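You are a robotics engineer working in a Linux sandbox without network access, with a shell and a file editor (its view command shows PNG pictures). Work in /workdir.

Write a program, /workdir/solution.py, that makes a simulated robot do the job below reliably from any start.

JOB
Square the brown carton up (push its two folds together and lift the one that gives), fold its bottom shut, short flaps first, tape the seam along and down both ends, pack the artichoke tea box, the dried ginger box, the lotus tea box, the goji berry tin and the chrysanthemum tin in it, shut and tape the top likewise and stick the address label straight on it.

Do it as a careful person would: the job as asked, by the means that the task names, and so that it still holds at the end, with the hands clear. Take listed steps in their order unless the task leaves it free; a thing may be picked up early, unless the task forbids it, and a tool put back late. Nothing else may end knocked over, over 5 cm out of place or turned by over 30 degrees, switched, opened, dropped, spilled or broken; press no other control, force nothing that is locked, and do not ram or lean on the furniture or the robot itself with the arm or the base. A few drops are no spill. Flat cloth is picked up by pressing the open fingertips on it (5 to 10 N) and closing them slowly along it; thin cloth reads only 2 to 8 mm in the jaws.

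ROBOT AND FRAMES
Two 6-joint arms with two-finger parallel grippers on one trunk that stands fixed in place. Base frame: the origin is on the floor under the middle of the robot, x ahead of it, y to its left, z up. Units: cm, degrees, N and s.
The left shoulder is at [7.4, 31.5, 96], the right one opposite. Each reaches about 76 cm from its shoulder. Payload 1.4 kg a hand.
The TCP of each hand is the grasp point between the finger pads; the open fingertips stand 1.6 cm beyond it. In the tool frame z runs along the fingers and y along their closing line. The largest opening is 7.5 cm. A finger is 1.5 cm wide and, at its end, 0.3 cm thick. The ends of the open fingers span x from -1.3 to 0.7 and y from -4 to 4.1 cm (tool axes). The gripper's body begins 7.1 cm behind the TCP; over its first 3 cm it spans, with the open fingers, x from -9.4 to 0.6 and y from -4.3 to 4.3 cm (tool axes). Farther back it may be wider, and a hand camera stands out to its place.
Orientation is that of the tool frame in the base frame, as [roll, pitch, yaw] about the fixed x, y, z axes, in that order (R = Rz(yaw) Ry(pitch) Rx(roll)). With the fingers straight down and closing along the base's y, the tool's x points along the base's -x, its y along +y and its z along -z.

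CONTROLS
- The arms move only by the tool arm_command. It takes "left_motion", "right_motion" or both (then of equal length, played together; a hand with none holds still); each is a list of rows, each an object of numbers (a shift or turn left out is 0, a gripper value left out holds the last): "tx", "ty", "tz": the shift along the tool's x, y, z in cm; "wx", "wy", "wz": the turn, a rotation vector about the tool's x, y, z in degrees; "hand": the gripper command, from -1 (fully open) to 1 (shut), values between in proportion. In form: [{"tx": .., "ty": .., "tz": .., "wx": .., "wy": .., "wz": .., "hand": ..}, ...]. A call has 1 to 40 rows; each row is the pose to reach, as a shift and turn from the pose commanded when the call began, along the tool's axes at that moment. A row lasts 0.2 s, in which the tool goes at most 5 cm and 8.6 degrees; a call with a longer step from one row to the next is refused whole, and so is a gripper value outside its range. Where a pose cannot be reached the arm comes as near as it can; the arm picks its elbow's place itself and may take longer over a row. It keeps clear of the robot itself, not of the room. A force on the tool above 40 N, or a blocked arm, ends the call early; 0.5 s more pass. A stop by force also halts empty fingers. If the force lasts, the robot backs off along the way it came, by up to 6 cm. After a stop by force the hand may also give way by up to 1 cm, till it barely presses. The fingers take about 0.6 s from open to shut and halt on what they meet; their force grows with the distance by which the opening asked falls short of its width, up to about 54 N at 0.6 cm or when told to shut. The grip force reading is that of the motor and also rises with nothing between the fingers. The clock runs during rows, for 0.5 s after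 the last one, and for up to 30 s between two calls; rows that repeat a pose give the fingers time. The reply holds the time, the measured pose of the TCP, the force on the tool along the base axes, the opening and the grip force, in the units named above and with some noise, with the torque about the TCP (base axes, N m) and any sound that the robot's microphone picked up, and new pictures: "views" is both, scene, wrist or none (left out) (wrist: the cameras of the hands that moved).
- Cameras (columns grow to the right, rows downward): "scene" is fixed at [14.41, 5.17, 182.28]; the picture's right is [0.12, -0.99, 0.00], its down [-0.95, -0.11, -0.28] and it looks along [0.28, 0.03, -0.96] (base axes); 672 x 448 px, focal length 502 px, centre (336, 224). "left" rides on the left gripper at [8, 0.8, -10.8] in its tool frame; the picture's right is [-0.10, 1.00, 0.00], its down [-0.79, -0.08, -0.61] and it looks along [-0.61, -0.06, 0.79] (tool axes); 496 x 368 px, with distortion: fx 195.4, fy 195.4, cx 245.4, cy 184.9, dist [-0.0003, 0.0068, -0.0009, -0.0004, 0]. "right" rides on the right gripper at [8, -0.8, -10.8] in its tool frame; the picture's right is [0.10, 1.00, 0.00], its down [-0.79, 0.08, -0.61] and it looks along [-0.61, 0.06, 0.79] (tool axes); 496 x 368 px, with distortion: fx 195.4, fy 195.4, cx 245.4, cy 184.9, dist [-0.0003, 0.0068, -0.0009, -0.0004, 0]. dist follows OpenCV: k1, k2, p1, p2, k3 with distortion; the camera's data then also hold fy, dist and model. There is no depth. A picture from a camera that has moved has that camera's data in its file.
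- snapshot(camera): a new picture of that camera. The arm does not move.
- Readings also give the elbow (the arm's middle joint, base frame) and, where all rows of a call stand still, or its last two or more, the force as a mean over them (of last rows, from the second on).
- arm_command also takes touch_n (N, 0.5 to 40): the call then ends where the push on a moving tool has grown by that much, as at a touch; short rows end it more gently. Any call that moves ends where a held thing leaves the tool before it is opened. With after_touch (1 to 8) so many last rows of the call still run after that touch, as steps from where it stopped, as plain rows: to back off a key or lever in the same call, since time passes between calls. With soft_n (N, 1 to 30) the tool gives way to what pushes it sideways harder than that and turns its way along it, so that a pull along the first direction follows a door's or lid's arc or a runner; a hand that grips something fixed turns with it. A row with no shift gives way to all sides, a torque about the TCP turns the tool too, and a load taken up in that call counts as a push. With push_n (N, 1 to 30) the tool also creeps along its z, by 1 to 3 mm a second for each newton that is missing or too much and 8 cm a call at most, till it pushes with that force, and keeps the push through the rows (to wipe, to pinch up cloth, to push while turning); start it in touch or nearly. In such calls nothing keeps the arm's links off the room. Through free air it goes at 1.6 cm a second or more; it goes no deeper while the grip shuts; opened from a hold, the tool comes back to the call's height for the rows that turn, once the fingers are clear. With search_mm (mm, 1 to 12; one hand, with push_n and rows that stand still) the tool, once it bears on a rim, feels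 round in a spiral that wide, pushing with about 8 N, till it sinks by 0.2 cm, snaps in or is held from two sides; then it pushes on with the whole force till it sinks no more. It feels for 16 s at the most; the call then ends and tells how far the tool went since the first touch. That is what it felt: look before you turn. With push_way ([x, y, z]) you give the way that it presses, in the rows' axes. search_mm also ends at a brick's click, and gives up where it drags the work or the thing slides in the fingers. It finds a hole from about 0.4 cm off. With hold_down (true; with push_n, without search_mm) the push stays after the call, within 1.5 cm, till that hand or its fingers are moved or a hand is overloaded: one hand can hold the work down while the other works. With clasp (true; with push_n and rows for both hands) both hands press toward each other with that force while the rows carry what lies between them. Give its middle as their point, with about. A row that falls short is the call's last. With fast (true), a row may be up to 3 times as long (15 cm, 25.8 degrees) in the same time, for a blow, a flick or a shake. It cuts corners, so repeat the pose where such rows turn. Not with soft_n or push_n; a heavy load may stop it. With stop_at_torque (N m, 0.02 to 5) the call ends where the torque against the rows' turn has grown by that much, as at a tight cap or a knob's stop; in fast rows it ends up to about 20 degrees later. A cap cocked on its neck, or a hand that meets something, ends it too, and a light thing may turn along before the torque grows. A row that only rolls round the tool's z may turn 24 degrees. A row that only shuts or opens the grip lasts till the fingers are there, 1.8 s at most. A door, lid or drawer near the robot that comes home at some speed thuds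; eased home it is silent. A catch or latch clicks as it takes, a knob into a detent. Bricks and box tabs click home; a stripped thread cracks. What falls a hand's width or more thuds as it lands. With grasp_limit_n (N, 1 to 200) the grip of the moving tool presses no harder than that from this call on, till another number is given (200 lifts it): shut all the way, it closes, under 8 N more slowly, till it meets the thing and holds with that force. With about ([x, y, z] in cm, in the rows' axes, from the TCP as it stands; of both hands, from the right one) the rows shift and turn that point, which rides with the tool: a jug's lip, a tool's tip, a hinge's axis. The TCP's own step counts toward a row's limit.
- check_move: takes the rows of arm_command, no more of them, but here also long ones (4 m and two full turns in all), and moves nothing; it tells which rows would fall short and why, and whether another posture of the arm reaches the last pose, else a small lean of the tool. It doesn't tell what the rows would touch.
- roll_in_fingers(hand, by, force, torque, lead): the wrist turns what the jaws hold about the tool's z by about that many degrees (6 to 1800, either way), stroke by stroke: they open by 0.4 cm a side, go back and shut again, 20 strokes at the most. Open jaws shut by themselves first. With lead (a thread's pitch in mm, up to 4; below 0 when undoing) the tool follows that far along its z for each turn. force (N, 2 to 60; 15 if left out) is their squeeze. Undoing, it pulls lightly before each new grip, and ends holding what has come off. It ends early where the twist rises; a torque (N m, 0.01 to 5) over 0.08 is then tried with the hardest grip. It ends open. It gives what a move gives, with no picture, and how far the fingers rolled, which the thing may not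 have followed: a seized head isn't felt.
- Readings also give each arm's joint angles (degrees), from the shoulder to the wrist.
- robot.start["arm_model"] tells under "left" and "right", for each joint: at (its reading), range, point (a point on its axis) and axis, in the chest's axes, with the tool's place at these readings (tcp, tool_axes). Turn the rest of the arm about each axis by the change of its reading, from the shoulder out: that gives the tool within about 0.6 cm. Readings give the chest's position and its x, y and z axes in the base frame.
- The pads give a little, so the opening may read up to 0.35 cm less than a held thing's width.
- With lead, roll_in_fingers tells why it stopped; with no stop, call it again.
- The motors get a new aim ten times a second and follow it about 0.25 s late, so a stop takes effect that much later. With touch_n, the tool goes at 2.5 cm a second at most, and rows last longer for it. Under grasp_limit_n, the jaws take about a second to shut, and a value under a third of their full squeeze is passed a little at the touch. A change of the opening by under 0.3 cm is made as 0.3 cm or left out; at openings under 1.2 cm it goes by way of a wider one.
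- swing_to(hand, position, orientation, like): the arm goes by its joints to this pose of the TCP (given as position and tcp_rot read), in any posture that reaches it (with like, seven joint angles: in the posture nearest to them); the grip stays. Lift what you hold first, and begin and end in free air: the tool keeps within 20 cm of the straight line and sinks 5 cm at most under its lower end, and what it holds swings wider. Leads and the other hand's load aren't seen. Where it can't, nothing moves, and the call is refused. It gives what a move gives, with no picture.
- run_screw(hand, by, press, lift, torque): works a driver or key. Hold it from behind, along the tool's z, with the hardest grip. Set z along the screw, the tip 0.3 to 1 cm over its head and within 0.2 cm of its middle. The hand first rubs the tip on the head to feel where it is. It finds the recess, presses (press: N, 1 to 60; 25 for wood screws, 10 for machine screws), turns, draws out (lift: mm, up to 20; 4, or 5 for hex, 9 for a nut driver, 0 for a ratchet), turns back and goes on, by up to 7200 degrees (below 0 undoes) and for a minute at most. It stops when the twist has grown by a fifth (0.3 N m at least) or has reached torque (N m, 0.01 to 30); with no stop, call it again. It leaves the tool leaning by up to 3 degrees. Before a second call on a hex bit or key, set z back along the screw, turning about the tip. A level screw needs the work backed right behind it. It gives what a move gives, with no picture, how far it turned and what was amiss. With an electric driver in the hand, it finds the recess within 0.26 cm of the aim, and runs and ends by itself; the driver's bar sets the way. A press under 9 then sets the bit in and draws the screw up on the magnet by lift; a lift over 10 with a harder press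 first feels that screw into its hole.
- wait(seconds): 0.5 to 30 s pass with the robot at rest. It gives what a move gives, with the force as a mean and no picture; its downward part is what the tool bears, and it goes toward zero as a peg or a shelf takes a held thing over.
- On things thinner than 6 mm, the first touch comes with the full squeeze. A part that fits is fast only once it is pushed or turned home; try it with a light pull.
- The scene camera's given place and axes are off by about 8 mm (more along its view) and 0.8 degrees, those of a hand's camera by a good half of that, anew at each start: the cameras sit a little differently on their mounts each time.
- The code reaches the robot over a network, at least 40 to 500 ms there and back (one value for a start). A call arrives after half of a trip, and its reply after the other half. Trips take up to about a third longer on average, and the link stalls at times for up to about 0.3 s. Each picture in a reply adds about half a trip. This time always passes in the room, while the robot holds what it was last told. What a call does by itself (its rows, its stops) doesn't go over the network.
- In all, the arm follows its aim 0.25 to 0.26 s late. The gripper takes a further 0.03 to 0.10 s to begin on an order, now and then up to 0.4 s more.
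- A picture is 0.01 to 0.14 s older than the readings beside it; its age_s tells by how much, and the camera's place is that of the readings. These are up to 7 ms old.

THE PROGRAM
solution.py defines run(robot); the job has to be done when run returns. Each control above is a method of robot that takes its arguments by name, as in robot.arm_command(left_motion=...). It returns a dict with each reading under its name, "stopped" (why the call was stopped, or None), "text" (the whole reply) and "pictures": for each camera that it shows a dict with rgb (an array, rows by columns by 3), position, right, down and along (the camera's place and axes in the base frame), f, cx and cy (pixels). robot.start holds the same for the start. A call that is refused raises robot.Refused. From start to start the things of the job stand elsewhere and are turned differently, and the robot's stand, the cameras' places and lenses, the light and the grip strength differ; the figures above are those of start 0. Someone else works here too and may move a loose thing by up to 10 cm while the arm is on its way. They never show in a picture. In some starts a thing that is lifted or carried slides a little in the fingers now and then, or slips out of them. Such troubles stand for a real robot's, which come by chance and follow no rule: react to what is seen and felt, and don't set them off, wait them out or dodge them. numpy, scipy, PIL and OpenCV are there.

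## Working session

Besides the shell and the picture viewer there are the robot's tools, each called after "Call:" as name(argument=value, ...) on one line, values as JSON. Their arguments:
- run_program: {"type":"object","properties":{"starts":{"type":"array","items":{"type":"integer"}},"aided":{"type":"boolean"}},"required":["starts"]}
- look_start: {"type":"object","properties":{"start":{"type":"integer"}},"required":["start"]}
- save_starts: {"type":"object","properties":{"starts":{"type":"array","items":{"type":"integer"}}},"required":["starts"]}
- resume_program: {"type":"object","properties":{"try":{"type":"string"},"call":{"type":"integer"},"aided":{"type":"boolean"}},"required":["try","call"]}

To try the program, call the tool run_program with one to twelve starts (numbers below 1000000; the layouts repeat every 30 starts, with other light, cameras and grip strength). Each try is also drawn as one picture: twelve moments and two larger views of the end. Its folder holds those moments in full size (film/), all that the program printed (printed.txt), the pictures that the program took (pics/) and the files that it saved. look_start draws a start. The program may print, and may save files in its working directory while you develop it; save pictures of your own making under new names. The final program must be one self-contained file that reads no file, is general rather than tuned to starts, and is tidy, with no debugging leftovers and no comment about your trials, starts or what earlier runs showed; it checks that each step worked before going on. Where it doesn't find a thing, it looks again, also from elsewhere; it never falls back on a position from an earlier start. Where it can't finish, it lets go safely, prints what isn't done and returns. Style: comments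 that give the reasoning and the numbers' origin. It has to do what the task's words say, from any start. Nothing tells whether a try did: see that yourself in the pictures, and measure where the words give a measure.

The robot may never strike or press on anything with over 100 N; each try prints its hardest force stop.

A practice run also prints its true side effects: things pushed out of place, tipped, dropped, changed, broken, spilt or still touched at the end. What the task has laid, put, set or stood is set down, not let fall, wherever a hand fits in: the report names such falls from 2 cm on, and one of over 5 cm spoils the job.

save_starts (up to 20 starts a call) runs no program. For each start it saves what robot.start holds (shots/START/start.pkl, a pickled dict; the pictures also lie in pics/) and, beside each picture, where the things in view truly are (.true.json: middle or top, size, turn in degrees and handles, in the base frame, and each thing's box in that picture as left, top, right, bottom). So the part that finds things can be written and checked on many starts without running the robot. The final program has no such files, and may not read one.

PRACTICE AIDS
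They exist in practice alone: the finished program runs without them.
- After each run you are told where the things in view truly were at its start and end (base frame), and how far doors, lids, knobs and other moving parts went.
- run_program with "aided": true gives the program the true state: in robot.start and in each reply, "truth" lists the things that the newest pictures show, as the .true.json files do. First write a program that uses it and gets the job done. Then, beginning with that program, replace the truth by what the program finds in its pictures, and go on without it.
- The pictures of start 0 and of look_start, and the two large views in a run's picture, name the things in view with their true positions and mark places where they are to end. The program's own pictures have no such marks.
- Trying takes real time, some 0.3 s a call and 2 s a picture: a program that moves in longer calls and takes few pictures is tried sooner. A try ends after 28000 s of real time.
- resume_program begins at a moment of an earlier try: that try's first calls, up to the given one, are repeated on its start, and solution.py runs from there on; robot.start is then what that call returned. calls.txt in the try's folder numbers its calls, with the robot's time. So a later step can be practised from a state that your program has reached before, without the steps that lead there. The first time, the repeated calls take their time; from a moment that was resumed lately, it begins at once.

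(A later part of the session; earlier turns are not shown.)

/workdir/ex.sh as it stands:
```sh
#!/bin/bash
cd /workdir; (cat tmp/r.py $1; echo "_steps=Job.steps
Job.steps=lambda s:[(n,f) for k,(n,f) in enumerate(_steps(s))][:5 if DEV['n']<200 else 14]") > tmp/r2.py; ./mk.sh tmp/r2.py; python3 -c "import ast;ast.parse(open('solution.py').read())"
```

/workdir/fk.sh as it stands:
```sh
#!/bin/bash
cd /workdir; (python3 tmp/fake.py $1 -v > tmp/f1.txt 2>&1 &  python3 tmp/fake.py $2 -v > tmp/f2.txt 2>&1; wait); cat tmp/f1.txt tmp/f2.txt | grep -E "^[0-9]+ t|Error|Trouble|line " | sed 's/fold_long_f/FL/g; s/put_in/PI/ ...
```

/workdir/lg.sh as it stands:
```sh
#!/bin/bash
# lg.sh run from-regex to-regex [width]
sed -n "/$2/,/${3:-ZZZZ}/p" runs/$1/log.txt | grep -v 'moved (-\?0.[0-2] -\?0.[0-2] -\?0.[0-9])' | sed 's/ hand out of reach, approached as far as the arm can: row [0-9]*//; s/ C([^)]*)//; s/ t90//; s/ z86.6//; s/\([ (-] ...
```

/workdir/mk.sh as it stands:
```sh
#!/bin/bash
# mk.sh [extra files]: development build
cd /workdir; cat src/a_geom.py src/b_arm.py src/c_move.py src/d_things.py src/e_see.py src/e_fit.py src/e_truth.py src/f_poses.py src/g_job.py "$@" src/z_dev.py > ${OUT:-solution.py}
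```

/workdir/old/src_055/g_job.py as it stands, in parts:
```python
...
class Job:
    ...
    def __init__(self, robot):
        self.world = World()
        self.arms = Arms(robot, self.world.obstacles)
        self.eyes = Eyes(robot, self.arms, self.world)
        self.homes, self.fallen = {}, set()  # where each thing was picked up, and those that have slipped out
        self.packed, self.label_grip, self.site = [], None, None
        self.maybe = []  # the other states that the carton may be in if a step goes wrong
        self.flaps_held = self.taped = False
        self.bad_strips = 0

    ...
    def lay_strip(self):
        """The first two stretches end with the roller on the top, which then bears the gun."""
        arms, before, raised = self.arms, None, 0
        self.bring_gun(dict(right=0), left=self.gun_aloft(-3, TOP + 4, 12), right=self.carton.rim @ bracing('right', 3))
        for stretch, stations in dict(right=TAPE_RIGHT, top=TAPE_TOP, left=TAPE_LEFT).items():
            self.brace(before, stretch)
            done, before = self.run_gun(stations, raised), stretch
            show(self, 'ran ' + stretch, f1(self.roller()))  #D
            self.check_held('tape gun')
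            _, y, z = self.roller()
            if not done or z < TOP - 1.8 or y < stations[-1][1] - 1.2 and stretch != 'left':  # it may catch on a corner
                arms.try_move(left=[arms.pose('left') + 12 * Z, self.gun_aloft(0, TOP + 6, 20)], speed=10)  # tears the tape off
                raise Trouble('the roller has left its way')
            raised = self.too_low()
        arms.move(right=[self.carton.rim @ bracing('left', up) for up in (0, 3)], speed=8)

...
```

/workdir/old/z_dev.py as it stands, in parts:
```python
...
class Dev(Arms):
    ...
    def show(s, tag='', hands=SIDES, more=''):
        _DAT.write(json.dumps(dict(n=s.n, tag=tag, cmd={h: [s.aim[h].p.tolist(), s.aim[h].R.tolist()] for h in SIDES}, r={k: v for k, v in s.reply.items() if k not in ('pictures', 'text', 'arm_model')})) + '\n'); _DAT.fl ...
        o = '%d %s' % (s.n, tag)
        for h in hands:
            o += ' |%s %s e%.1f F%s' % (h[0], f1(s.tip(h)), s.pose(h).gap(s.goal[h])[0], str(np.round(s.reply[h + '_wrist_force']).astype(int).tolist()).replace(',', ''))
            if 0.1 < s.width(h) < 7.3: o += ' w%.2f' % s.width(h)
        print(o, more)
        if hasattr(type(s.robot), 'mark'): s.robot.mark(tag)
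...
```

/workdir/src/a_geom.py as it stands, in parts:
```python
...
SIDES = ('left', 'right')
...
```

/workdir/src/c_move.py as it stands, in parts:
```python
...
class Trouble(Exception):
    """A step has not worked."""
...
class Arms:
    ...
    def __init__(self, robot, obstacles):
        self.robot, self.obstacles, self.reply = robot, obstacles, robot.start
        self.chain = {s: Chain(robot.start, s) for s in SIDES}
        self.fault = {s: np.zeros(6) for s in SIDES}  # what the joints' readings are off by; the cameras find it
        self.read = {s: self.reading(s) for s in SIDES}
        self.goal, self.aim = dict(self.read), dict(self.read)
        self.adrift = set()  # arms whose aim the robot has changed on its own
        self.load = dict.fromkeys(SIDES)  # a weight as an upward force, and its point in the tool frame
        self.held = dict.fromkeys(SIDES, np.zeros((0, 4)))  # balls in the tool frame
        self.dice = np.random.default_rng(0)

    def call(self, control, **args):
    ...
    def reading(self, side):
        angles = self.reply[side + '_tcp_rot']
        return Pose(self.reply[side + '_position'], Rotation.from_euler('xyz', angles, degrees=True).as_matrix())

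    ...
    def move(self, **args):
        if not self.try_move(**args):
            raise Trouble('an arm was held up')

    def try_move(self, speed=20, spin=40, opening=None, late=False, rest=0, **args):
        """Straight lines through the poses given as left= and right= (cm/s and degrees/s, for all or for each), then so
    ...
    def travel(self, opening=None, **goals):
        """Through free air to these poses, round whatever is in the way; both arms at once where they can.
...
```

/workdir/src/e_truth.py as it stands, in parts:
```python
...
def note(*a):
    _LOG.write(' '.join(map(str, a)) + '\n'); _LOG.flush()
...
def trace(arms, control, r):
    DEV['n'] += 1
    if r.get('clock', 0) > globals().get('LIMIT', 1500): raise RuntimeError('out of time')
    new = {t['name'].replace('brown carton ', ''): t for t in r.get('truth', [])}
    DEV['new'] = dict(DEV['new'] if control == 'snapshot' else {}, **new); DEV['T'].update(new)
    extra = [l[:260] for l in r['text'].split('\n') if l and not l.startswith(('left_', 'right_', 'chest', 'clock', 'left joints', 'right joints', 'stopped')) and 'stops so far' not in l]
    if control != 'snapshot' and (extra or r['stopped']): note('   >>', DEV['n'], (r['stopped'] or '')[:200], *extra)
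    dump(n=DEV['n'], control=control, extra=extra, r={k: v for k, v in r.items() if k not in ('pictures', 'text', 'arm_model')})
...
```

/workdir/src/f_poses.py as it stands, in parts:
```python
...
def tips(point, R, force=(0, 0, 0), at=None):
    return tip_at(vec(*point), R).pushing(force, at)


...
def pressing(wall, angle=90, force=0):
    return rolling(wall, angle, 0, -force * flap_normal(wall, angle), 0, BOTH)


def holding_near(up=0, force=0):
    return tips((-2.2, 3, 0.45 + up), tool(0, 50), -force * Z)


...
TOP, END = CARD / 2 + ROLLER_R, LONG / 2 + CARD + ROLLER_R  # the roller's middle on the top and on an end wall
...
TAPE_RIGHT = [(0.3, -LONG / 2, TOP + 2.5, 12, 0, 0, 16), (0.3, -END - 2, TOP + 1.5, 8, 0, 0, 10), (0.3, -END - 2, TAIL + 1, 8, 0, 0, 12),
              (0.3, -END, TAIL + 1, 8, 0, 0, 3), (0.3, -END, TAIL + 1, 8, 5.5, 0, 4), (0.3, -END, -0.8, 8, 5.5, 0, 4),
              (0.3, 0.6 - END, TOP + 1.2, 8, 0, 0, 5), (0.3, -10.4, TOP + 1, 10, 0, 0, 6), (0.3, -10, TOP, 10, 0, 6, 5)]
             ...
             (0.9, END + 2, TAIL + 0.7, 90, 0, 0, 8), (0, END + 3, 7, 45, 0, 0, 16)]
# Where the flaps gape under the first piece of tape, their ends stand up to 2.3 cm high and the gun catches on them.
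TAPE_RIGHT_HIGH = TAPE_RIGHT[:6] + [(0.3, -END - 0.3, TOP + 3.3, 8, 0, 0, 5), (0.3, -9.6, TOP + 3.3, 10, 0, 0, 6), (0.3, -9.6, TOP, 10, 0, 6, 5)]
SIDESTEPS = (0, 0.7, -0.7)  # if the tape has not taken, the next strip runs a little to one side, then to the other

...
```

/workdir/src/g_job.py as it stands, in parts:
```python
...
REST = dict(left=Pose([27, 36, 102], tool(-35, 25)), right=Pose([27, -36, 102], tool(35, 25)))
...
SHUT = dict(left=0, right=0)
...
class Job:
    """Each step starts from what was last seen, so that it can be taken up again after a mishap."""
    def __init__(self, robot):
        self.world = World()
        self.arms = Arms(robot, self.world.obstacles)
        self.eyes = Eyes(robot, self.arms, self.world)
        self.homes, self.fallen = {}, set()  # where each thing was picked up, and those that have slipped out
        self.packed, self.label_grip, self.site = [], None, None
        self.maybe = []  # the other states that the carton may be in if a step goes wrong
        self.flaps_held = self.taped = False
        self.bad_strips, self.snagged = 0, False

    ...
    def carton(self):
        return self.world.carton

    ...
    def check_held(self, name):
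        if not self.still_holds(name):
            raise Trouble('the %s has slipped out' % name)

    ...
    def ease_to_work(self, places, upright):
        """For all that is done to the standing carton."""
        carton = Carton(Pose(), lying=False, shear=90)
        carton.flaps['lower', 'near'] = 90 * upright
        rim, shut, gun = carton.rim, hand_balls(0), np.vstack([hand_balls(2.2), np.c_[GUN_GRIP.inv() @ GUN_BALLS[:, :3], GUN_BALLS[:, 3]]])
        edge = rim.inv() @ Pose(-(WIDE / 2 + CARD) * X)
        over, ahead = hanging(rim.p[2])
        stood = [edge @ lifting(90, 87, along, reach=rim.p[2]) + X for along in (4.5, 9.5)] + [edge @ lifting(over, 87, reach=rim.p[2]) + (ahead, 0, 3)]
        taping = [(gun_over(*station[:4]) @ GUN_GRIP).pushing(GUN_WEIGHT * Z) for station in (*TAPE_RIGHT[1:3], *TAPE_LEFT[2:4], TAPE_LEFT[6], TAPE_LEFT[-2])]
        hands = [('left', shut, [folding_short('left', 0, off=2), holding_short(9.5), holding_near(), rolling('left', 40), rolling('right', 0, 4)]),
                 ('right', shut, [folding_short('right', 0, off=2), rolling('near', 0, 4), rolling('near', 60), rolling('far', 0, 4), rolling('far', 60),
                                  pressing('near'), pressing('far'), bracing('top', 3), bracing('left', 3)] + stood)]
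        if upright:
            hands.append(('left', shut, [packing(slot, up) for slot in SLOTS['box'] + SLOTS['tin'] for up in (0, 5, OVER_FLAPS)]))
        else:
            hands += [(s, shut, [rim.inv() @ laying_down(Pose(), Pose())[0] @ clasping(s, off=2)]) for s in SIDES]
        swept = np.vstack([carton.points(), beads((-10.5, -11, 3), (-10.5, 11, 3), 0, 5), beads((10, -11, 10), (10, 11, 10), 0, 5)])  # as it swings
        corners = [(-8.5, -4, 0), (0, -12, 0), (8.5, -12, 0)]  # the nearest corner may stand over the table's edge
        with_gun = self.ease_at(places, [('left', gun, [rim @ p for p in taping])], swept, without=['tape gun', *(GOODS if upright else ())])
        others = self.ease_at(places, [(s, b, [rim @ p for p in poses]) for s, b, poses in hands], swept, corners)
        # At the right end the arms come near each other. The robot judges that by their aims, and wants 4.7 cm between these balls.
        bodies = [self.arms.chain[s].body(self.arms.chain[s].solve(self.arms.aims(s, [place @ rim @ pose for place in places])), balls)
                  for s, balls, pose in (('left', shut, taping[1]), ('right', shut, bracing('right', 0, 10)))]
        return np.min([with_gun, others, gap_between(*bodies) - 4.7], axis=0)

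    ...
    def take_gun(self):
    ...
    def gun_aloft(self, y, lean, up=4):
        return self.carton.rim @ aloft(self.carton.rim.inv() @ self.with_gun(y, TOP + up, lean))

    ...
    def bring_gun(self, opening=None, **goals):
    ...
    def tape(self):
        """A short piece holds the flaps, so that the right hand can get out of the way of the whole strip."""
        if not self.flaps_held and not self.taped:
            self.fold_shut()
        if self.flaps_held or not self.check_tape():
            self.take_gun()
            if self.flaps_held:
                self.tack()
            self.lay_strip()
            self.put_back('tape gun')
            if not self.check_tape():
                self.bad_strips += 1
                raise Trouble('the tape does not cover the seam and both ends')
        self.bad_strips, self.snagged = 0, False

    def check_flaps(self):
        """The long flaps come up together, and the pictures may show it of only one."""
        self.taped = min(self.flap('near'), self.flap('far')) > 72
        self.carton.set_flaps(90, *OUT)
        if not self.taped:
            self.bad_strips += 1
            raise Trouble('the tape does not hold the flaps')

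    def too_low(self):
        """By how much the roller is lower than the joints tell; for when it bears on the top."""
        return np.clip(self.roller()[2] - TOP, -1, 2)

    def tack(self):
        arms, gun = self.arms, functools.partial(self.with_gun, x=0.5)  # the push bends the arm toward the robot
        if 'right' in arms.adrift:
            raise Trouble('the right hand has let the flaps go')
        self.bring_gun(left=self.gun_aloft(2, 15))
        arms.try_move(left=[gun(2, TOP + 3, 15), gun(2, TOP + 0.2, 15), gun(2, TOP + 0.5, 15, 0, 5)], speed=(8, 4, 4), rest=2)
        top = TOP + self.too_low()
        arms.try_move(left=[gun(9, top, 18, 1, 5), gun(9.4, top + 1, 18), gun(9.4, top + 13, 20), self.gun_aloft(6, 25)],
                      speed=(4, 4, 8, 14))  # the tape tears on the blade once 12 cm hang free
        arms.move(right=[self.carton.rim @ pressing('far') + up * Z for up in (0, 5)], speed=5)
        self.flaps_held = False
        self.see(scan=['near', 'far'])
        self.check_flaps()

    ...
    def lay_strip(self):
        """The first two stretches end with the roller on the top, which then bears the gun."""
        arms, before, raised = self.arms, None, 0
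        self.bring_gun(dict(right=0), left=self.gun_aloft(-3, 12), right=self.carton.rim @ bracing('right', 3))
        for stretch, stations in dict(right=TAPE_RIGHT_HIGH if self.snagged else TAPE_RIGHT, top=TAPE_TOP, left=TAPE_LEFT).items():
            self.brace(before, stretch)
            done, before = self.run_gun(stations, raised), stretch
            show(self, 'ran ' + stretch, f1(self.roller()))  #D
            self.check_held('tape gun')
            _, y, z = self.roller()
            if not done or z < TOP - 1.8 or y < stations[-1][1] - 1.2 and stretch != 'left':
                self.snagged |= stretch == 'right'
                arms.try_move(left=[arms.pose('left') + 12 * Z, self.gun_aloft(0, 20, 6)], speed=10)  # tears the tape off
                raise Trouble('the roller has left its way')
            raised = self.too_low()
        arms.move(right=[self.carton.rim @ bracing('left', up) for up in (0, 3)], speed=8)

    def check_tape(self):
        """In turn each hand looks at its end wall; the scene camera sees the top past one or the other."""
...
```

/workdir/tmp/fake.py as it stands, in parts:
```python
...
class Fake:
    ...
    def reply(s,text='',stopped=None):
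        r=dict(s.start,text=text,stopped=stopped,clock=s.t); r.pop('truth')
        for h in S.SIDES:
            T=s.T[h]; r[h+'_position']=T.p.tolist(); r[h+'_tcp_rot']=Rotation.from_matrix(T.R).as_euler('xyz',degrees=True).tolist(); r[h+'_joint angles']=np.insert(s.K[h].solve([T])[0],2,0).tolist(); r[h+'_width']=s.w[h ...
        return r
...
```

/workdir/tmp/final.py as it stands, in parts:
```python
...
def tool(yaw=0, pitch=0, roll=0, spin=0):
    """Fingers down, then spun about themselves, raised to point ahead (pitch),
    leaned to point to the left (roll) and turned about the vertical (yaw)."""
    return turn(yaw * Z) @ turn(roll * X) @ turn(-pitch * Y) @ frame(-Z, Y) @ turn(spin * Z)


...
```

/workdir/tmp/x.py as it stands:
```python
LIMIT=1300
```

View /workdir/tmp/a.png

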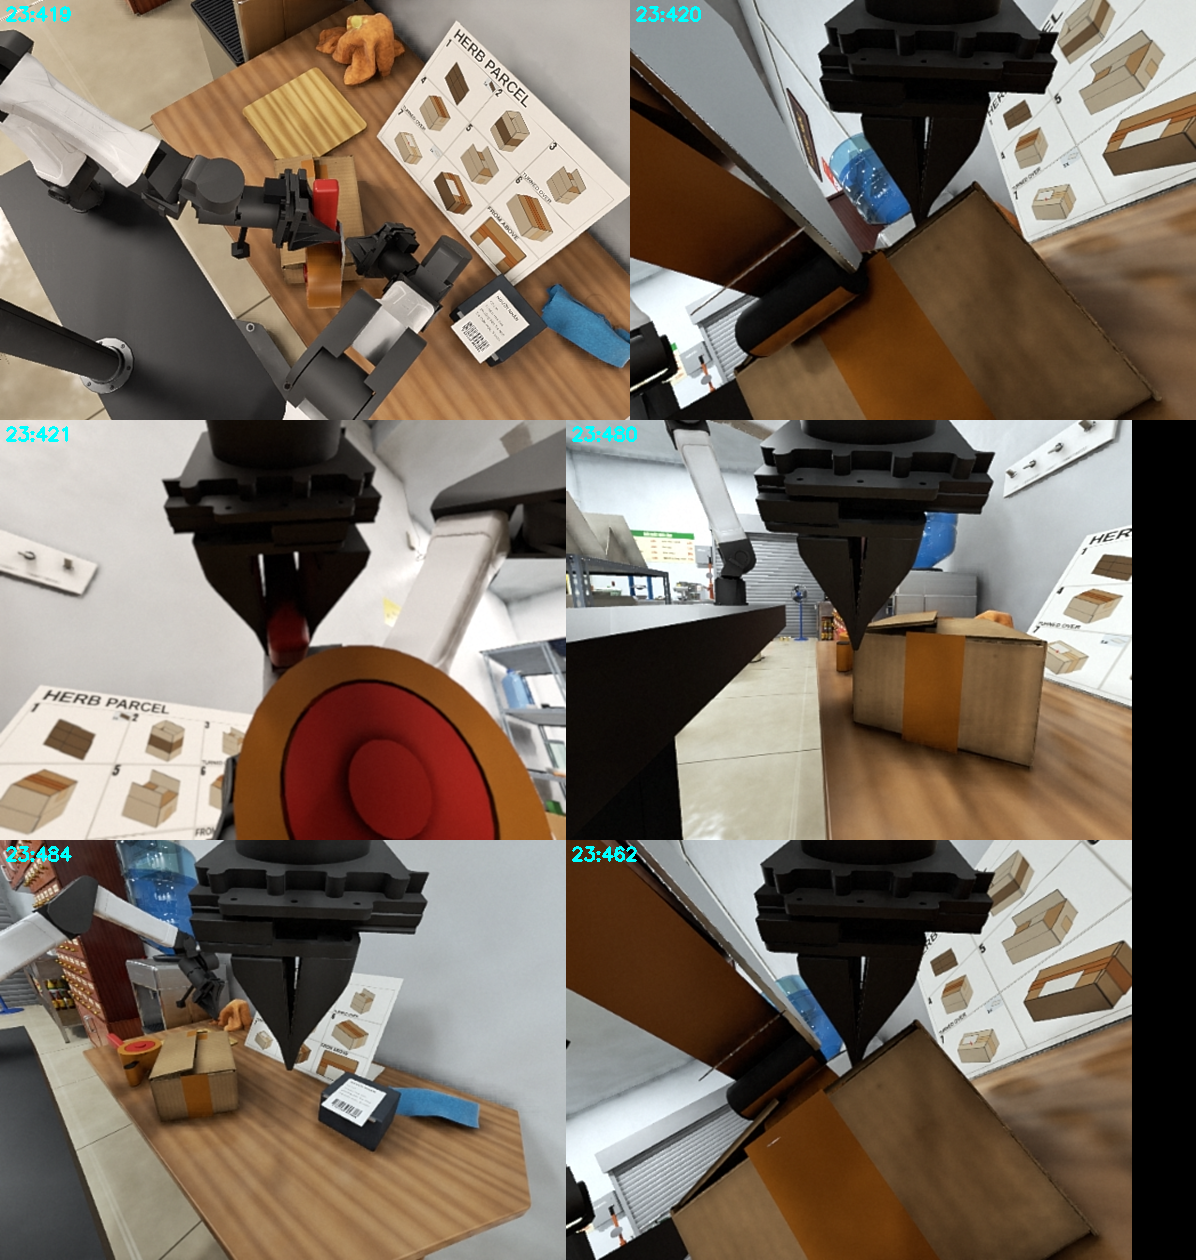

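```bash
cd /workdir && python3 - <<'E'
p='src/f_poses.py'; s=open(p).read()
a=s.index("# Where the flaps gape under"); b=s.index("SIDESTEPS =")
s=s[:a]+s[b:]
s=s.replace('''def holding_near(up=0, force=0):
    return tips((-2.2, 3, 0.45 + up), tool(0, 50), -force * Z)''','''def holding_long(up=0, force=0, x=-2.2):
    """The shut left hand on a folded long flap, as a rule the near one."""
    return tips((x, 3, 0.45 + up), tool(0, 50), -force * Z)''')
open(p,'w').write(s)
p='src/c_move.py'; s=open(p).read()
s=s.replace('''        self.dice = np.random.default_rng(0)
''','''        self.rips = 0  # how often the microphone has heard tape come off the roll
        self.dice = np.random.default_rng(0)
''')
s=s.replace('''        self.read = {s: self.reading(s) for s in SIDES}
        trace(''','''        self.read = {s: self.reading(s) for s in SIDES}
        self.rips += len(re.findall(r'\\brip\\b', self.reply['text']))
        trace(''')
open(p,'w').write(s)
p='src/g_job.py'; s=open(p).read()
s=s.replace('holding_near(','holding_long(')
s=s.replace("self.bad_strips, self.snagged = 0, False","self.bad_strips = 0")
s=s.replace("right=TAPE_RIGHT_HIGH if self.snagged else TAPE_RIGHT","right=TAPE_RIGHT")
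s=s.replace("""stretch != 'left':
                self.snagged |= stretch == 'right'
""","""stretch != 'left':  # it may catch on a corner
""")
s=s.replace('''            self.bad_strips += 1
            raise Trouble('the tape does not hold the flaps')''','''            raise Trouble('the tape does not hold the flaps')''')
s=s.replace('''        if self.flaps_held or not self.check_tape():
            self.take_gun()
''','''        if self.flaps_held or not self.check_tape():
            if not self.flaps_held:
                self.press_seam()
            self.take_gun()
''')
old=s[s.index("    def tack(self):"):s.index("        arms.move(right=[self.carton.rim @ pressing('far') + up * Z for up in (0, 5)], speed=5)\n        self.flaps_held = False")]
new='''    def press_seam(self):
        """Under too little tape the flaps gape, and stay as they are put. Tape takes only if both lie flat."""
        self.arms.travel(SHUT, left=self.carton.rim @ holding_long(6), right=REST['right'])
        dab = ((2.8, 0), (0, 0), (0, 11), (0, 11), (0, 0), (2.8, 0))
        self.arms.move(left=[self.carton.rim @ holding_long(up, force, x) for x in (-1.3, 1.3) for up, force in dab], speed=6)

    def tack(self):
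        """The 7 cm that hold the flaps give two or three rips."""
        arms = self.arms
        if 'right' in arms.adrift:
            raise Trouble('the right hand has let the flaps go')
        self.bring_gun(left=self.gun_aloft(2, 15))
        for step in SIDESTEPS:
            gun, rips = functools.partial(self.with_gun, x=0.5 + step), arms.rips  # the push bends the arm toward the robot
            arms.try_move(left=[gun(2, TOP + 3, 15), gun(2, TOP + 0.2, 15), gun(2, TOP + 0.5, 15, 0, 5)], speed=(8, 4, 4), rest=2)
            top = TOP + self.too_low()
            arms.try_move(left=[gun(9, top, 18, 1, 5), gun(9.4, top + 1, 18), gun(9.4, top + 13, 20), self.gun_aloft(6, 25)],
                          speed=(4, 4, 8, 14))  # the tape tears on the blade once 12 cm hang free
            self.check_held('tape gun')
            if arms.rips > rips + 1 or 'right' in arms.adrift:
                break
            note('TACK AGAIN')  #D
            arms.move(left=self.gun_aloft(2, 15))
'''
s=s.replace(old,new)
open(p,'w').write(s)
E
grep -n "holding_near" src/*.py tmp/fake.py; sed -i "s/'rips'//" src/z_dev.py; grep -n "'text'" tmp/fake.py | head -3 | cut -c1-200
cat > tmp/e6.py <<'E'
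# short tack as before, and no second one: tests the pressing of the seam
_with_gun = Job.with_gun
def with_gun(self, y, z, lean, onward=0, down=0, x=0):
    self.arms.rips += 2 * (x == 0.5)
    return _with_gun(self, y, z, lean, onward, down, 0 if x == 0.5 else x)
Job.with_gun = with_gun
_ps = Job.press_seam
def press_seam(self):
    _ps(self); show(self, 'pressed seam')
Job.press_seam = press_seam
ATTEMPTS = 3
E
./ex.sh tmp/e6.py
```

```text
(no output)
```

Call:
resume_program(try="055_start123", call=391, aided=true)

```text
start 123: the program ran to its end; ended at 873 s after 91 calls; force stops 0; side effects: none; picture: runs/057_start123/film.png
truly, at the start (base frame, cm): brown carton middle [41.8, 1.0, 74.2], turned -90.0 degrees; artichoke tea box middle [60.0, 31.5, 76.8], turned -90.0 degrees; brown carton inside top [37.3, 1.0, 81.8], turned -90.0 degrees; dried ginger box middle [52.6, 31.5, 76.8], turned -90.0 degrees; lotus tea box middle [45.2, 31.5, 76.8], turned -90.0 degrees; goji berry tin middle [57.8, 20.7, 76.8], turned -90.0 degrees; chrysanthemum tin middle [47.8, 20.7, 76.8], turned -90.0 degrees; address label middle [52.7, -31.5, 81.5], turned -90.0 degrees; red tape gun middle [34.3, 29.0, 76.9], turned -90.0 degrees; brown carton left bottom flap middle [33.3, 4.5, 74.8], turned to 0.0 degrees (shut 90.0, open 0.0); herb order board middle [52.8, 26.5, 74.4], turned -90.0 degrees; brown carton right bottom flap middle [33.3, -17.5, 74.4], turned to -0.0 degrees (shut 90.0, open 0.0); brown carton left wall middle [41.8, 4.5, 74.8], turned to 2.0 degrees (shut 90.0, open 0.0); label feeder middle [55.3, -31.5, 77.7], turned -90.0 degrees; brown carton front bottom flap middle [32.9, 1.0, 74.2], turned to 0.0 degrees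 (shut 90.0, open 0.0); brown carton right wall middle [41.8, -17.5, 74.4], turned to 2.0 degrees (shut 90.0, open 0.0)
truly, at the end (base frame, cm): brown carton middle [47.1, -2.3, 79.2], turned -123.0 degrees; address label middle [52.7, -31.5, 81.5], turned -90.0 degrees; herb order board middle [52.8, 26.5, 74.4], turned -90.0 degrees; brown carton left wall middle [47.0, 11.6, 79.2], turned to 92.3 degrees (shut 90.0, open 0.0); brown carton left top flap middle [44.8, 8.5, 83.9], turned to 89.9 degrees (shut 90.0, open 0.0); brown carton left bottom flap middle [44.8, 8.5, 74.5], turned to 89.7 degrees (shut 90.0, open 0.0); orange baby t-shirt middle [75.0, 33.7, 77.2], its own corners (two of the hem, then the upper outer ends) [[69.8, 30.3, 74.2], [73.5, 32.3, 74.2], [83.1, 28.7, 74.6], [71.3, 42.7, 74.1]], the middle of its top edge [83.0, 38.5, 74.7], 25% lying open; brown carton front top flap middle [43.9, -0.2, 84.3], turned to 90.2 degrees (shut 90.0, open 0.0); red tape gun middle [34.4, 29.2, 76.9], turned -89.0 degrees; brown carton back top flap middle [37.8, 4.6, 84.4], turned to 88.3 degrees (shut 90.0, open 0.0); brown carton front bottom flap middle [43.9, -0.2, 74.2], turned to 90.0 degrees (shut 90.0, open 0.0); brown carton back wall middle [34.6, 6.7, 79.2], turned to 87.7 degrees (shut 90.0, open 0.0); brown carton back bottom flap middle [37.8, 4.6, 74.2], turned to 90.0 degrees (shut 90.0, open 0.0); carton leaflet middle [72.8, -7.5, 87.3], turned -90.0 degrees; brown carton right top flap middle [36.9, -4.0, 83.9], turned to 89.9 degrees (shut 90.0, open 0.0); brown carton right wall middle [34.7, -7.1, 79.2], turned to 92.3 degrees (shut 90.0, open 0.0)
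truly, parts that move: brown carton left bottom flap turns from 90 (shut) to 0 (open) degrees: 0 at the start, 0 to 89.7 on the way, 89.7 at the end; brown carton right bottom flap turns from 90 (shut) to 0 (open) degrees: -0 at the start, -0 to 89.7 on the way, 89.7 at the end; brown carton left wall turns from 90 (shut) to 0 (open) degrees: 2 at the start, 2 to 92.3 on the way, 92.3 at the end; brown carton front bottom flap turns from 90 (shut) to 0 (open) degrees: 0 at the start, 0 to 90 on the way, 90 at the end; brown carton right wall turns from 90 (shut) to 0 (open) degrees: 2 at the start, 2 to 92.3 on the way, 92.3 at the end; brown carton right top flap turns from 90 (shut) to 0 (open) degrees: 90 at the start, 89.4 to 90 on the way, 89.9 at the end; brown carton back top flap turns from 90 (shut) to 0 (open) degrees: 90.3 at the start, 78.4 to 90.3 on the way, 88.3 at the end; brown carton front top flap turns from 90 (shut) to 0 (open) degrees: 89.7 at the start, 78.4 to 90.2 on the way, 90.2 at the end
```

```bash
cd /workdir; ./lg.sh 057_start123 "== 13" | grep -v "see tape\|round\|grasp" | cut -c1-170 | head -50
```

```text
== 13 taping the top: call 392, clock 680, cpu .0
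405  see carton q0.85/250  (39.6 2.6 -29.3) sh90 f[90,90,90,90] D(.5 .6 -.7) 
   >> 407  heard: rip, snap
411  see carton q0.74/199 0/4 (39.6 2.7 -29.2) sh90 f[90,90,90,90] D(.4 .5 -.8) btf=78 ftf=78
415  see carton q0.65/194  (39.7 2.9 -29.5) sh90 f[90,90,90,90] D(.5 .3 -.5) btf=78 ftf=78
   >> 417  heard: rip, rip
418 ran right |l(-.7 -1.3 -1.3) |r(.5 .2 .1) D(.5 .3 -.5) btf=79 (-1.2 -11.7 .2)
   >> 419  heard: snap
TROUBLE the roller has left its way
433  see carton q0.69/279  (40.0 2.5 -32.9) sh89 f[90,90,90,90] D(.5 -.1 .9) btf=79
437  see carton q0.73/298 0/4 (40.0 2.5 -32.8) sh89 f[90,90,90,90] D(.5 0 .8) btf=79
  tail right 988888888888778
441  see carton q0.74/395 2/4 (39.9 2.3 -32.4) sh88 f[79,90,90,90] D(.5 .1 .4) btf=79
  tail left 000000004877878
tape 3000000037722111111881 000000 888888
444 pressed seam |l(-.2 0 -.3) D(.9 .0 -.6) btf=88
457  see carton q0.71/192  (40.2 2.1 -33.5) sh88 f[90,90,90,90] D(.5 .1 .5) btf=88
   >> 459  heard: rip, rip
460 ran right |l(-.2 -.1 0) |r(.2 -.1 -.1) D(.5 .1 .5) btf=88 (0 -9.9 1.4)
   >> 462  heard: rip, rip, rip, rip
462 ran top |l(.0 .4 .1) |r(.1 .1 -.1) D(.5 .1 .5) btf=88 (.3 8.9 1.0)
   >> 464  heard: rip, rip, snap, rip, snap
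465 ran left |l(.2 0 .2) |r(.3 .1 0) D(.5 .1 .5) btf=88 (-15.8 6.1 6.1)
477  see carton q0.77/323 1/4 (40.3 2.2 -33.7) sh88 f[90,90,90,90] D(.5 -.1 .7) btf=88
  tail right 999989888878888
481  see carton q0.72/339 1/4 (40.3 2.3 -33.7) sh88 f[90,90,90,90] D(.5 -.1 .7) btf=88
  tail left 988888877777788
tape 7777777777787777777777 887888 998998
== end: call 482, clock 873, cpu 26.8 rest .8
```

```bash
cd /workdir && cat > tmp/e6.py <<'E'
# the first tack misses the seam: tests the second one
_with_gun = Job.with_gun
def with_gun(self, y, z, lean, onward=0, down=0, x=0):
    return _with_gun(self, y, z, lean, onward, down, 0 if x == 0.5 else 0.7 if x == 1.2 else x)
Job.with_gun = with_gun
ATTEMPTS = 2
E
./ex.sh tmp/e6.py
```

```text
(no output)
```

Call:
resume_program(try="055_start123", call=391, aided=true)

```text
start 123: the program ran to its end; ended at 800 s after 52 calls; force stops 0; side effects: none; picture: runs/058_start123/film.png
truly, at the start (base frame, cm): brown carton middle [41.8, 1.0, 74.2], turned -90.0 degrees; artichoke tea box middle [60.0, 31.5, 76.8], turned -90.0 degrees; brown carton inside top [37.3, 1.0, 81.8], turned -90.0 degrees; dried ginger box middle [52.6, 31.5, 76.8], turned -90.0 degrees; lotus tea box middle [45.2, 31.5, 76.8], turned -90.0 degrees; goji berry tin middle [57.8, 20.7, 76.8], turned -90.0 degrees; chrysanthemum tin middle [47.8, 20.7, 76.8], turned -90.0 degrees; address label middle [52.7, -31.5, 81.5], turned -90.0 degrees; red tape gun middle [34.3, 29.0, 76.9], turned -90.0 degrees; brown carton left bottom flap middle [33.3, 4.5, 74.8], turned to 0.0 degrees (shut 90.0, open 0.0); herb order board middle [52.8, 26.5, 74.4], turned -90.0 degrees; brown carton right bottom flap middle [33.3,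 -17.5, 74.4], turned to -0.0 degrees (shut 90.0, open 0.0); brown carton left wall middle [41.8, 4.5, 74.8], turned to 2.0 degrees (shut 90.0, open 0.0); label feeder middle [55.3, -31.5, 77.7], turned -90.0 degrees; brown carton front bottom flap middle [32.9, 1.0, 74.2], turned to 0.0 degrees (shut 90.0, open 0.0); brown carton right wall middle [41.8, -17.5, 74.4], turned to 2.0 degrees (shut 90.0, open 0.0)
truly, at the end (base frame, cm): brown carton middle [46.9, -0.9, 79.2], turned -120.0 degrees; address label middle [52.7, -31.5, 81.5], turned -90.0 degrees; brown carton left wall middle [45.9, 12.9, 79.2], turned to 92.3 degrees (shut 90.0, open 0.0); herb order board middle [52.8, 26.5, 74.4], turned -90.0 degrees; brown carton left top flap middle [43.8, 9.7, 83.9], turned to 89.9 degrees (shut 90.0, open 0.0); brown carton left bottom flap middle [43.8, 9.7, 74.5], turned to 89.7 degrees (shut 90.0, open 0.0); brown carton front top flap middle [43.6, 1.0, 84.3], turned to 90.3 degrees (shut 90.0, open 0.0); brown carton front bottom flap middle [43.6, 1.0, 74.2], turned to 90.0 degrees (shut 90.0, open 0.0); brown carton back top flap middle [37.1, 5.3, 84.3], turned to 90.2 degrees (shut 90.0, open 0.0); brown carton back bottom flap middle [37.1, 5.3, 74.2], turned to 90.0 degrees (shut 90.0, open 0.0); orange baby t-shirt middle [75.0, 33.7, 77.2], its own corners (two of the hem, then the upper outer ends) [[69.8, 30.3, 74.2], [73.5, 32.3, 74.2], [83.1, 28.7, 74.6], [71.3, 42.7, 74.1]], the middle of its top edge [83.0, 38.5, 74.7], 25% lying open; brown carton back wall middle [33.8, 7.2, 79.2], turned to 87.7 degrees (shut 90.0, open 0.0); red tape gun middle [34.4, 29.2, 76.9], turned -88.0 degrees; carton leaflet middle [72.8, -7.5, 87.3], turned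 -90.0 degrees; brown carton right top flap middle [36.9, -3.3, 83.9], turned to 89.9 degrees (shut 90.0, open 0.0); brown carton right wall middle [34.8, -6.6, 79.2], turned to 92.3 degrees (shut 90.0, open 0.0)
truly, parts that move: brown carton left bottom flap turns from 90 (shut) to 0 (open) degrees: 0 at the start, 0 to 89.7 on the way, 89.7 at the end; brown carton right bottom flap turns from 90 (shut) to 0 (open) degrees: -0 at the start, -0 to 89.7 on the way, 89.7 at the end; brown carton left wall turns from 90 (shut) to 0 (open) degrees: 2 at the start, 2 to 92.3 on the way, 92.3 at the end; brown carton front bottom flap turns from 90 (shut) to 0 (open) degrees: 0 at the start, 0 to 90 on the way, 90 at the end; brown carton right wall turns from 90 (shut) to 0 (open) degrees: 2 at the start, 2 to 92.3 on the way, 92.3 at the end; brown carton right top flap turns from 90 (shut) to 0 (open) degrees: 90 at the start, 89.9 to 90 on the way, 89.9 at the end; brown carton back top flap turns from 90 (shut) to 0 (open) degrees: 90.3 at the start, 90.2 to 90.3 on the way, 90.2 at the end; brown carton front top flap turns from 90 (shut) to 0 (open) degrees: 89.7 at the start, 89.7 to 90.3 on the way, 90.3 at the end
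```

```bash
cd /workdir; ./lg.sh 058_start123 "== 13" | grep -v "see tape\|round\|grasp" | cut -c1-170 | head -30
```

```text
== 13 taping the top: call 392, clock 680, cpu .0
405  see carton q0.85/249  (39.6 2.6 -29.3) sh90 f[90,90,90,90] D(.5 .6 -.7) 
   >> 407  heard: rip, snap
TACK AGAIN
   >> 409  heard: rip
   >> 410  heard: rip, snap
414  see carton q0.78/204 1/4 (39.7 2.8 -29.1) sh90 f[90,90,90,90] D(.4 .4 -.9) 
418  see carton q0.81/191  (39.6 2.8 -29.5) sh90 f[90,90,90,90] D(.5 .4 -.5) 
   >> 420  heard: rip, rip
   >> 421  heard: rip
421 ran right |l(-.1 0 -.3) |r(.3 .1 .1) D(.5 .4 -.5)  (.1 -9.8 1.2)
   >> 423  heard: rip, rip, rip, rip
423 ran top |l(.0 .1 0) |r(.0 0 .1) D(.5 .4 -.5)  (.2 8.6 .8)
   >> 425  heard: rip, rip, snap, rip, snap
426 ran left |l(.3 .0 .3) |r(.2 .2 .2) D(.5 .4 -.5)  (-15.8 6.2 6.2)
438  see carton q0.76/319 0/4 (39.8 3.0 -30.5) sh90 f[90,90,90,90] D(.4 .1 .5) 
  tail right 999999999999889
442  see carton q0.76/306 1/4 (39.8 3.1 -30.2) sh89 f[90,90,90,90] D(.5 .1 .2) 
  tail left 988888777777787
tape 7787777777777777777777 888888 889999
== end: call 443, clock 800, cpu 14.8 rest .5
```

```bash
cd /workdir && ./mk.sh tmp/x.py && ./fk.sh 7:8 19:20 160 && rm -rf old/src_059 && cp -r src old/src_059
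```

```text
7 t774 E 0.2 0.7 0.8 1.0 1.4 0.8 1.0 G 4.2, 4.9 0.7 2.0 1.0 2.2 1.6 4.2, 4.9 2.6 approachT:r.24x84x5=0.2 PF:l.11x11x6=-0.1 PF:r.24x84x5=0.2 PF:r.11x8x0=-0.4 PF:
19 t775 E 2.7 3.0 0.8 1.0 1.8 0.8 1.0 G 4.7, 6.2 0.8 1.7 1.0 2.0 1.7 4.7, 6.2 2.9 run_gun:arms=0.9 brace:arms=0.9 reach_for:l.11x11x6=0.3 reach_for:l.8x5x4=0.4 
```

Call:
run_program(starts=[173,151,152,154,155,156,157,158,159,160,161,162], aided=true)

```text
start 173: the program ran to its end; ended at 790 s after 505 calls; force stops 0; side effects: none; picture: runs/059_start173/film.png
truly, at the start (base frame, cm): brown carton middle [41.0, -0.1, 74.2], turned -75.0 degrees; artichoke tea box middle [60.0, 30.3, 76.8], turned -90.0 degrees; dried ginger box middle [52.6, 30.4, 76.8], turned -90.0 degrees; lotus tea box middle [45.2, 30.4, 76.8], turned -90.0 degrees; goji berry tin middle [57.8, 19.6, 76.8], turned -90.0 degrees; chrysanthemum tin middle [47.8, 19.6, 76.8], turned -90.0 degrees; address label middle [51.3, -31.3, 81.5], turned -85.0 degrees; brown carton right bottom flap middle [37.6, -20.2, 74.4], turned to -0.0 degrees (shut 90.0, open 0.0); label feeder middle [53.9, -31.1, 77.7], turned -85.0 degrees; brown carton back bottom flap middle [36.3, -16.9, 75.1], turned to 0.0 degrees (shut 90.0, open 0.0); water cooler cool paddle middle [59.4, 59.5, 80.1], turned to -0.0 degrees (shut 0.0, open 22.0); brown carton back wall middle [44.9, -14.6, 75.1], turned to 178.0 degrees (shut 90.0, open 0.0); red tape gun middle [34.3, 29.0, 76.9], turned -90.0 degrees; water cooler cold paddle middle [59.4, 70.5, 80.1], turned to -0.0 degrees (shut 0.0, open 22.0); brown carton back top flap middle [53.5, -12.2, 75.1], turned to 0.0 degrees (shut 90.0, open 0.0); brown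 carton front bottom flap middle [32.4, -2.4, 74.2], turned to 0.0 degrees (shut 90.0, open 0.0)
truly, at the end (base frame, cm): brown carton middle [46.3, -1.8, 79.2], turned -120.0 degrees; address label middle [42.4, 1.2, 84.5], turned -27.0 degrees; red tape gun middle [34.5, 29.3, 76.9], turned -90.0 degrees; label feeder middle [53.9, -31.1, 77.7], turned -85.0 degrees; brown carton right wall middle [34.2, -7.4, 79.2], turned to 92.4 degrees (shut 90.0, open 0.0); brown carton left top flap middle [43.3, 8.8, 83.9], turned to 90.0 degrees (shut 90.0, open 0.0); brown carton right top flap middle [36.2, -4.1, 83.9], turned to 90.0 degrees (shut 90.0, open 0.0); brown carton back top flap middle [36.6, 4.5, 84.3], turned to 90.2 degrees (shut 90.0, open 0.0); brown carton back wall middle [33.2, 6.4, 79.2], turned to 87.6 degrees (shut 90.0, open 0.0); brown carton left wall middle [45.3, 12.1, 79.2], turned to 92.4 degrees (shut 90.0, open 0.0); herb order board middle [52.8, 25.4, 74.4], turned -90.0 degrees; brown carton front top flap middle [42.9, 0.1, 84.3], turned to 90.3 degrees (shut 90.0, open 0.0)
truly, parts that move: brown carton right bottom flap turns from 90 (shut) to 0 (open) degrees: -0 at the start, -1.2 to 132 on the way, 89.7 at the end; brown carton back bottom flap turns from 90 (shut) to 0 (open) degrees: 0 at the start, -21 to 90.3 on the way, 90.2 at the end; water cooler cool paddle turns from 0 (shut) to 22 (open) degrees: -0 at the start, -0 to -0 on the way, -0 at the end; brown carton back wall turns from 90 (shut) to 0 (open) degrees: 178 at the start, 45 to 178 on the way, 87.6 at the end; water cooler cold paddle turns from 0 (shut) to 22 (open) degrees: -0 at the start, -0 to -0 on the way, -0 at the end; brown carton back top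 flap turns from 90 (shut) to 0 (open) degrees: 0 at the start, -1.3 to 90.3 on the way, 90.2 at the end; brown carton front bottom flap turns from 90 (shut) to 0 (open) degrees: 0 at the start, -0.6 to 90.3 on the way, 90 at the end; brown carton left wall turns from 90 (shut) to 0 (open) degrees: 2 at the start, 2 to 102.1 on the way, 92.4 at the end

start 151: the program ran to its end; ended at 905 s after 467 calls; force stops 0; side effects: none; picture: runs/059_start151/film.png
truly, at the start (base frame, cm): brown carton middle [36.8, 4.4, 74.2], turned -75.0 degrees; artichoke tea box middle [60.1, 35.8, 76.8], turned -89.0 degrees; brown carton inside top [32.5, 3.2, 81.8], turned -75.0 degrees; dried ginger box middle [52.7, 35.6, 76.8], turned -89.0 degrees; lotus tea box middle [45.3, 35.5, 76.8], turned -89.0 degrees; goji berry tin middle [58.2, 25.0, 76.8], turned -89.0 degrees; chrysanthemum tin middle [48.2, 24.7, 76.8], turned -89.0 degrees; address label middle [47.1, -29.7, 81.5], turned -127.0 degrees; label feeder middle [49.2, -31.3, 77.7], turned -127.0 degrees; brown carton right bottom flap middle [33.5, -15.7, 74.4], turned to -0.0 degrees (shut 90.0, open 0.0); red tape gun middle [34.3, 34.0, 76.9], turned -90.0 degrees; brown carton back bottom flap middle [32.2, -12.4, 75.1], turned to 0.0 degrees (shut 90.0, open 0.0); brown carton right wall middle [41.7, -13.5, 74.4], turned to 2.0 degrees (shut 90.0, open 0.0); brown carton back wall middle [40.8, -10.1, 75.1], turned to 178.0 degrees (shut 90.0, open 0.0); brown carton back top flap middle [49.3, -7.8, 75.1], turned to 0.0 degrees (shut 90.0, open 0.0); blue napkin middle [70.1, -37.8, 75.8], its own corners [[74.7, -37.8, 74.1], [74.7, -45.5, 76.3], [63.4, -31.6, 74.1],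 [72.3, -28.6, 74.1]], 19% lying open
truly, at the end (base frame, cm): brown carton middle [47.4, 2.9, 79.2], turned -117.0 degrees; address label middle [43.9, 6.1, 84.5], turned -30.0 degrees; red tape gun middle [34.8, 34.4, 76.9], turned -90.0 degrees; label feeder middle [49.2, -31.3, 77.7], turned -127.0 degrees; brown carton left top flap middle [43.8, 13.3, 83.9], turned to 90.0 degrees (shut 90.0, open 0.0); brown carton back top flap middle [37.4, 8.6, 84.3], turned to 90.2 degrees (shut 90.0, open 0.0); brown carton back wall middle [33.9, 10.3, 79.2], turned to 87.6 degrees (shut 90.0, open 0.0); brown carton left wall middle [45.7, 16.6, 79.2], turned to 92.4 degrees (shut 90.0, open 0.0); herb order board middle [53.0, 30.7, 74.4], turned -89.0 degrees; brown carton front top flap middle [44.0, 4.6, 84.3], turned to 90.3 degrees (shut 90.0, open 0.0); brown carton right wall middle [35.6, -3.4, 79.2], turned to 92.4 degrees (shut 90.0, open 0.0); brown carton right top flap middle [37.5, -0.1, 83.9], turned to 90.0 degrees (shut 90.0, open 0.0)
truly, parts that move: brown carton right bottom flap turns from 90 (shut) to 0 (open) degrees: -0 at the start, -0 to 134.9 on the way, 89.7 at the end; brown carton back bottom flap turns from 90 (shut) to 0 (open) degrees: 0 at the start, -21.3 to 90.3 on the way, 90 at the end; brown carton right wall turns from 90 (shut) to 0 (open) degrees: 2 at the start, 2 to 135 on the way, 92.4 at the end; brown carton back wall turns from 90 (shut) to 0 (open) degrees: 178 at the start, 45 to 178 on the way, 87.6 at the end; brown carton back top flap turns from 90 (shut) to 0 (open) degrees: 0 at the start, -0.7 to 90.3 on the way, 90.2 at the end; brown carton left wall turns from 90 (shut) to 0 (open) degrees: 2 at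 the start, 2 to 118.7 on the way, 92.4 at the end; brown carton left top flap turns from 90 (shut) to 0 (open) degrees: 0 at the start, -3 to 124 on the way, 90 at the end; brown carton front top flap turns from 90 (shut) to 0 (open) degrees: 0 at the start, -18.7 to 90.3 on the way, 90.3 at the end

start 152: the program ran to its end; ended at 1099 s after 576 calls; force stops 0; side effects: none; picture: runs/059_start152/film.png
truly, at the start (base frame, cm): brown carton middle [41.8, 1.0, 74.2], turned -90.0 degrees; artichoke tea box middle [49.6, 37.0, 76.8], turned -5.0 degrees; brown carton inside top [37.3, 1.0, 81.8], turned -90.0 degrees; dried ginger box middle [49.0, 29.6, 76.8], turned -5.0 degrees; lotus tea box middle [48.4, 22.2, 76.8], turned -5.0 degrees; goji berry tin middle [60.2, 33.9, 76.8], turned -5.0 degrees; chrysanthemum tin middle [59.4, 23.9, 76.8], turned -5.0 degrees; address label middle [52.7, -31.5, 81.5], turned -90.0 degrees; red tape gun middle [34.3, 29.0, 76.9], turned -90.0 degrees; brown carton right bottom flap middle [33.3, -17.5, 74.4], turned to -0.0 degrees (shut 90.0, open 0.0); brown carton left bottom flap middle [33.3, 4.5, 74.8], turned to 0.0 degrees (shut 90.0, open 0.0); label feeder middle [55.3, -31.5, 77.7], turned -90.0 degrees; brown carton right wall middle [41.8, -17.5, 74.4], turned to 2.0 degrees (shut 90.0, open 0.0); brown carton back bottom flap middle [32.9, -14.0, 75.1], turned to 0.0 degrees (shut 90.0, open 0.0); herb order board middle [54.0, 29.4, 74.4], turned -5.0 degrees; brown carton left wall middle [41.8, 4.5, 74.8], turned to 2.0 degrees (shut 90.0, open 0.0)
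truly, at the end (base frame, cm): brown carton middle [46.7, -2.6, 79.2], turned -120.0 degrees; address label middle [42.9, 0.2, 84.5], turned -28.0 degrees; red tape gun middle [35.6, 29.1, 76.9], turned -89.0 degrees; brown carton left top flap middle [43.8, 8.0, 83.9], turned to 90.0 degrees (shut 90.0, open 0.0); brown carton back top flap middle [37.0, 3.7, 84.3], turned to 90.2 degrees (shut 90.0, open 0.0); brown carton left wall middle [45.8, 11.2, 79.2], turned to 92.4 degrees (shut 90.0, open 0.0); herb order board middle [54.0, 29.4, 74.4], turned -5.0 degrees; brown carton back wall middle [33.7, 5.6, 79.2], turned to 87.6 degrees (shut 90.0, open 0.0); brown carton right wall middle [34.6, -8.2, 79.2], turned to 92.4 degrees (shut 90.0, open 0.0); brown carton right top flap middle [36.7, -4.9, 83.9], turned to 90.0 degrees (shut 90.0, open 0.0); label feeder middle [55.3, -31.5, 77.7], turned -90.0 degrees; brown carton front top flap middle [43.4, -0.7, 84.3], turned to 90.3 degrees (shut 90.0, open 0.0); water cooler cool paddle middle [59.4, 59.5, 80.1], turned to -0.0 degrees (shut 0.0, open 22.0)
truly, parts that move: brown carton right bottom flap turns from 90 (shut) to 0 (open) degrees: -0 at the start, -2.1 to 132.4 on the way, 89.7 at the end; brown carton left bottom flap turns from 90 (shut) to 0 (open) degrees: 0 at the start, 0 to 130.2 on the way, 89.7 at the end; brown carton right wall turns from 90 (shut) to 0 (open) degrees: 2 at the start, 2 to 135 on the way, 92.4 at the end; brown carton back bottom flap turns from 90 (shut) to 0 (open) degrees: 0 at the start, -21.8 to 90.3 on the way, 90 at the end; brown carton left wall turns from 90 (shut) to 0 (open) degrees: 2 at the start, 2 to 121 on the way, 92.4 at the end; brown carton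 back wall turns from 90 (shut) to 0 (open) degrees: 178 at the start, 45 to 178 on the way, 87.6 at the end; brown carton back top flap turns from 90 (shut) to 0 (open) degrees: 0 at the start, -1.4 to 90.3 on the way, 90.2 at the end; brown carton left top flap turns from 90 (shut) to 0 (open) degrees: 0 at the start, -1.9 to 125.1 on the way, 90 at the end

start 154: the program ran to its end; ended at 799 s after 477 calls; force stops 0; side effects: none; picture: runs/059_start154/film.png
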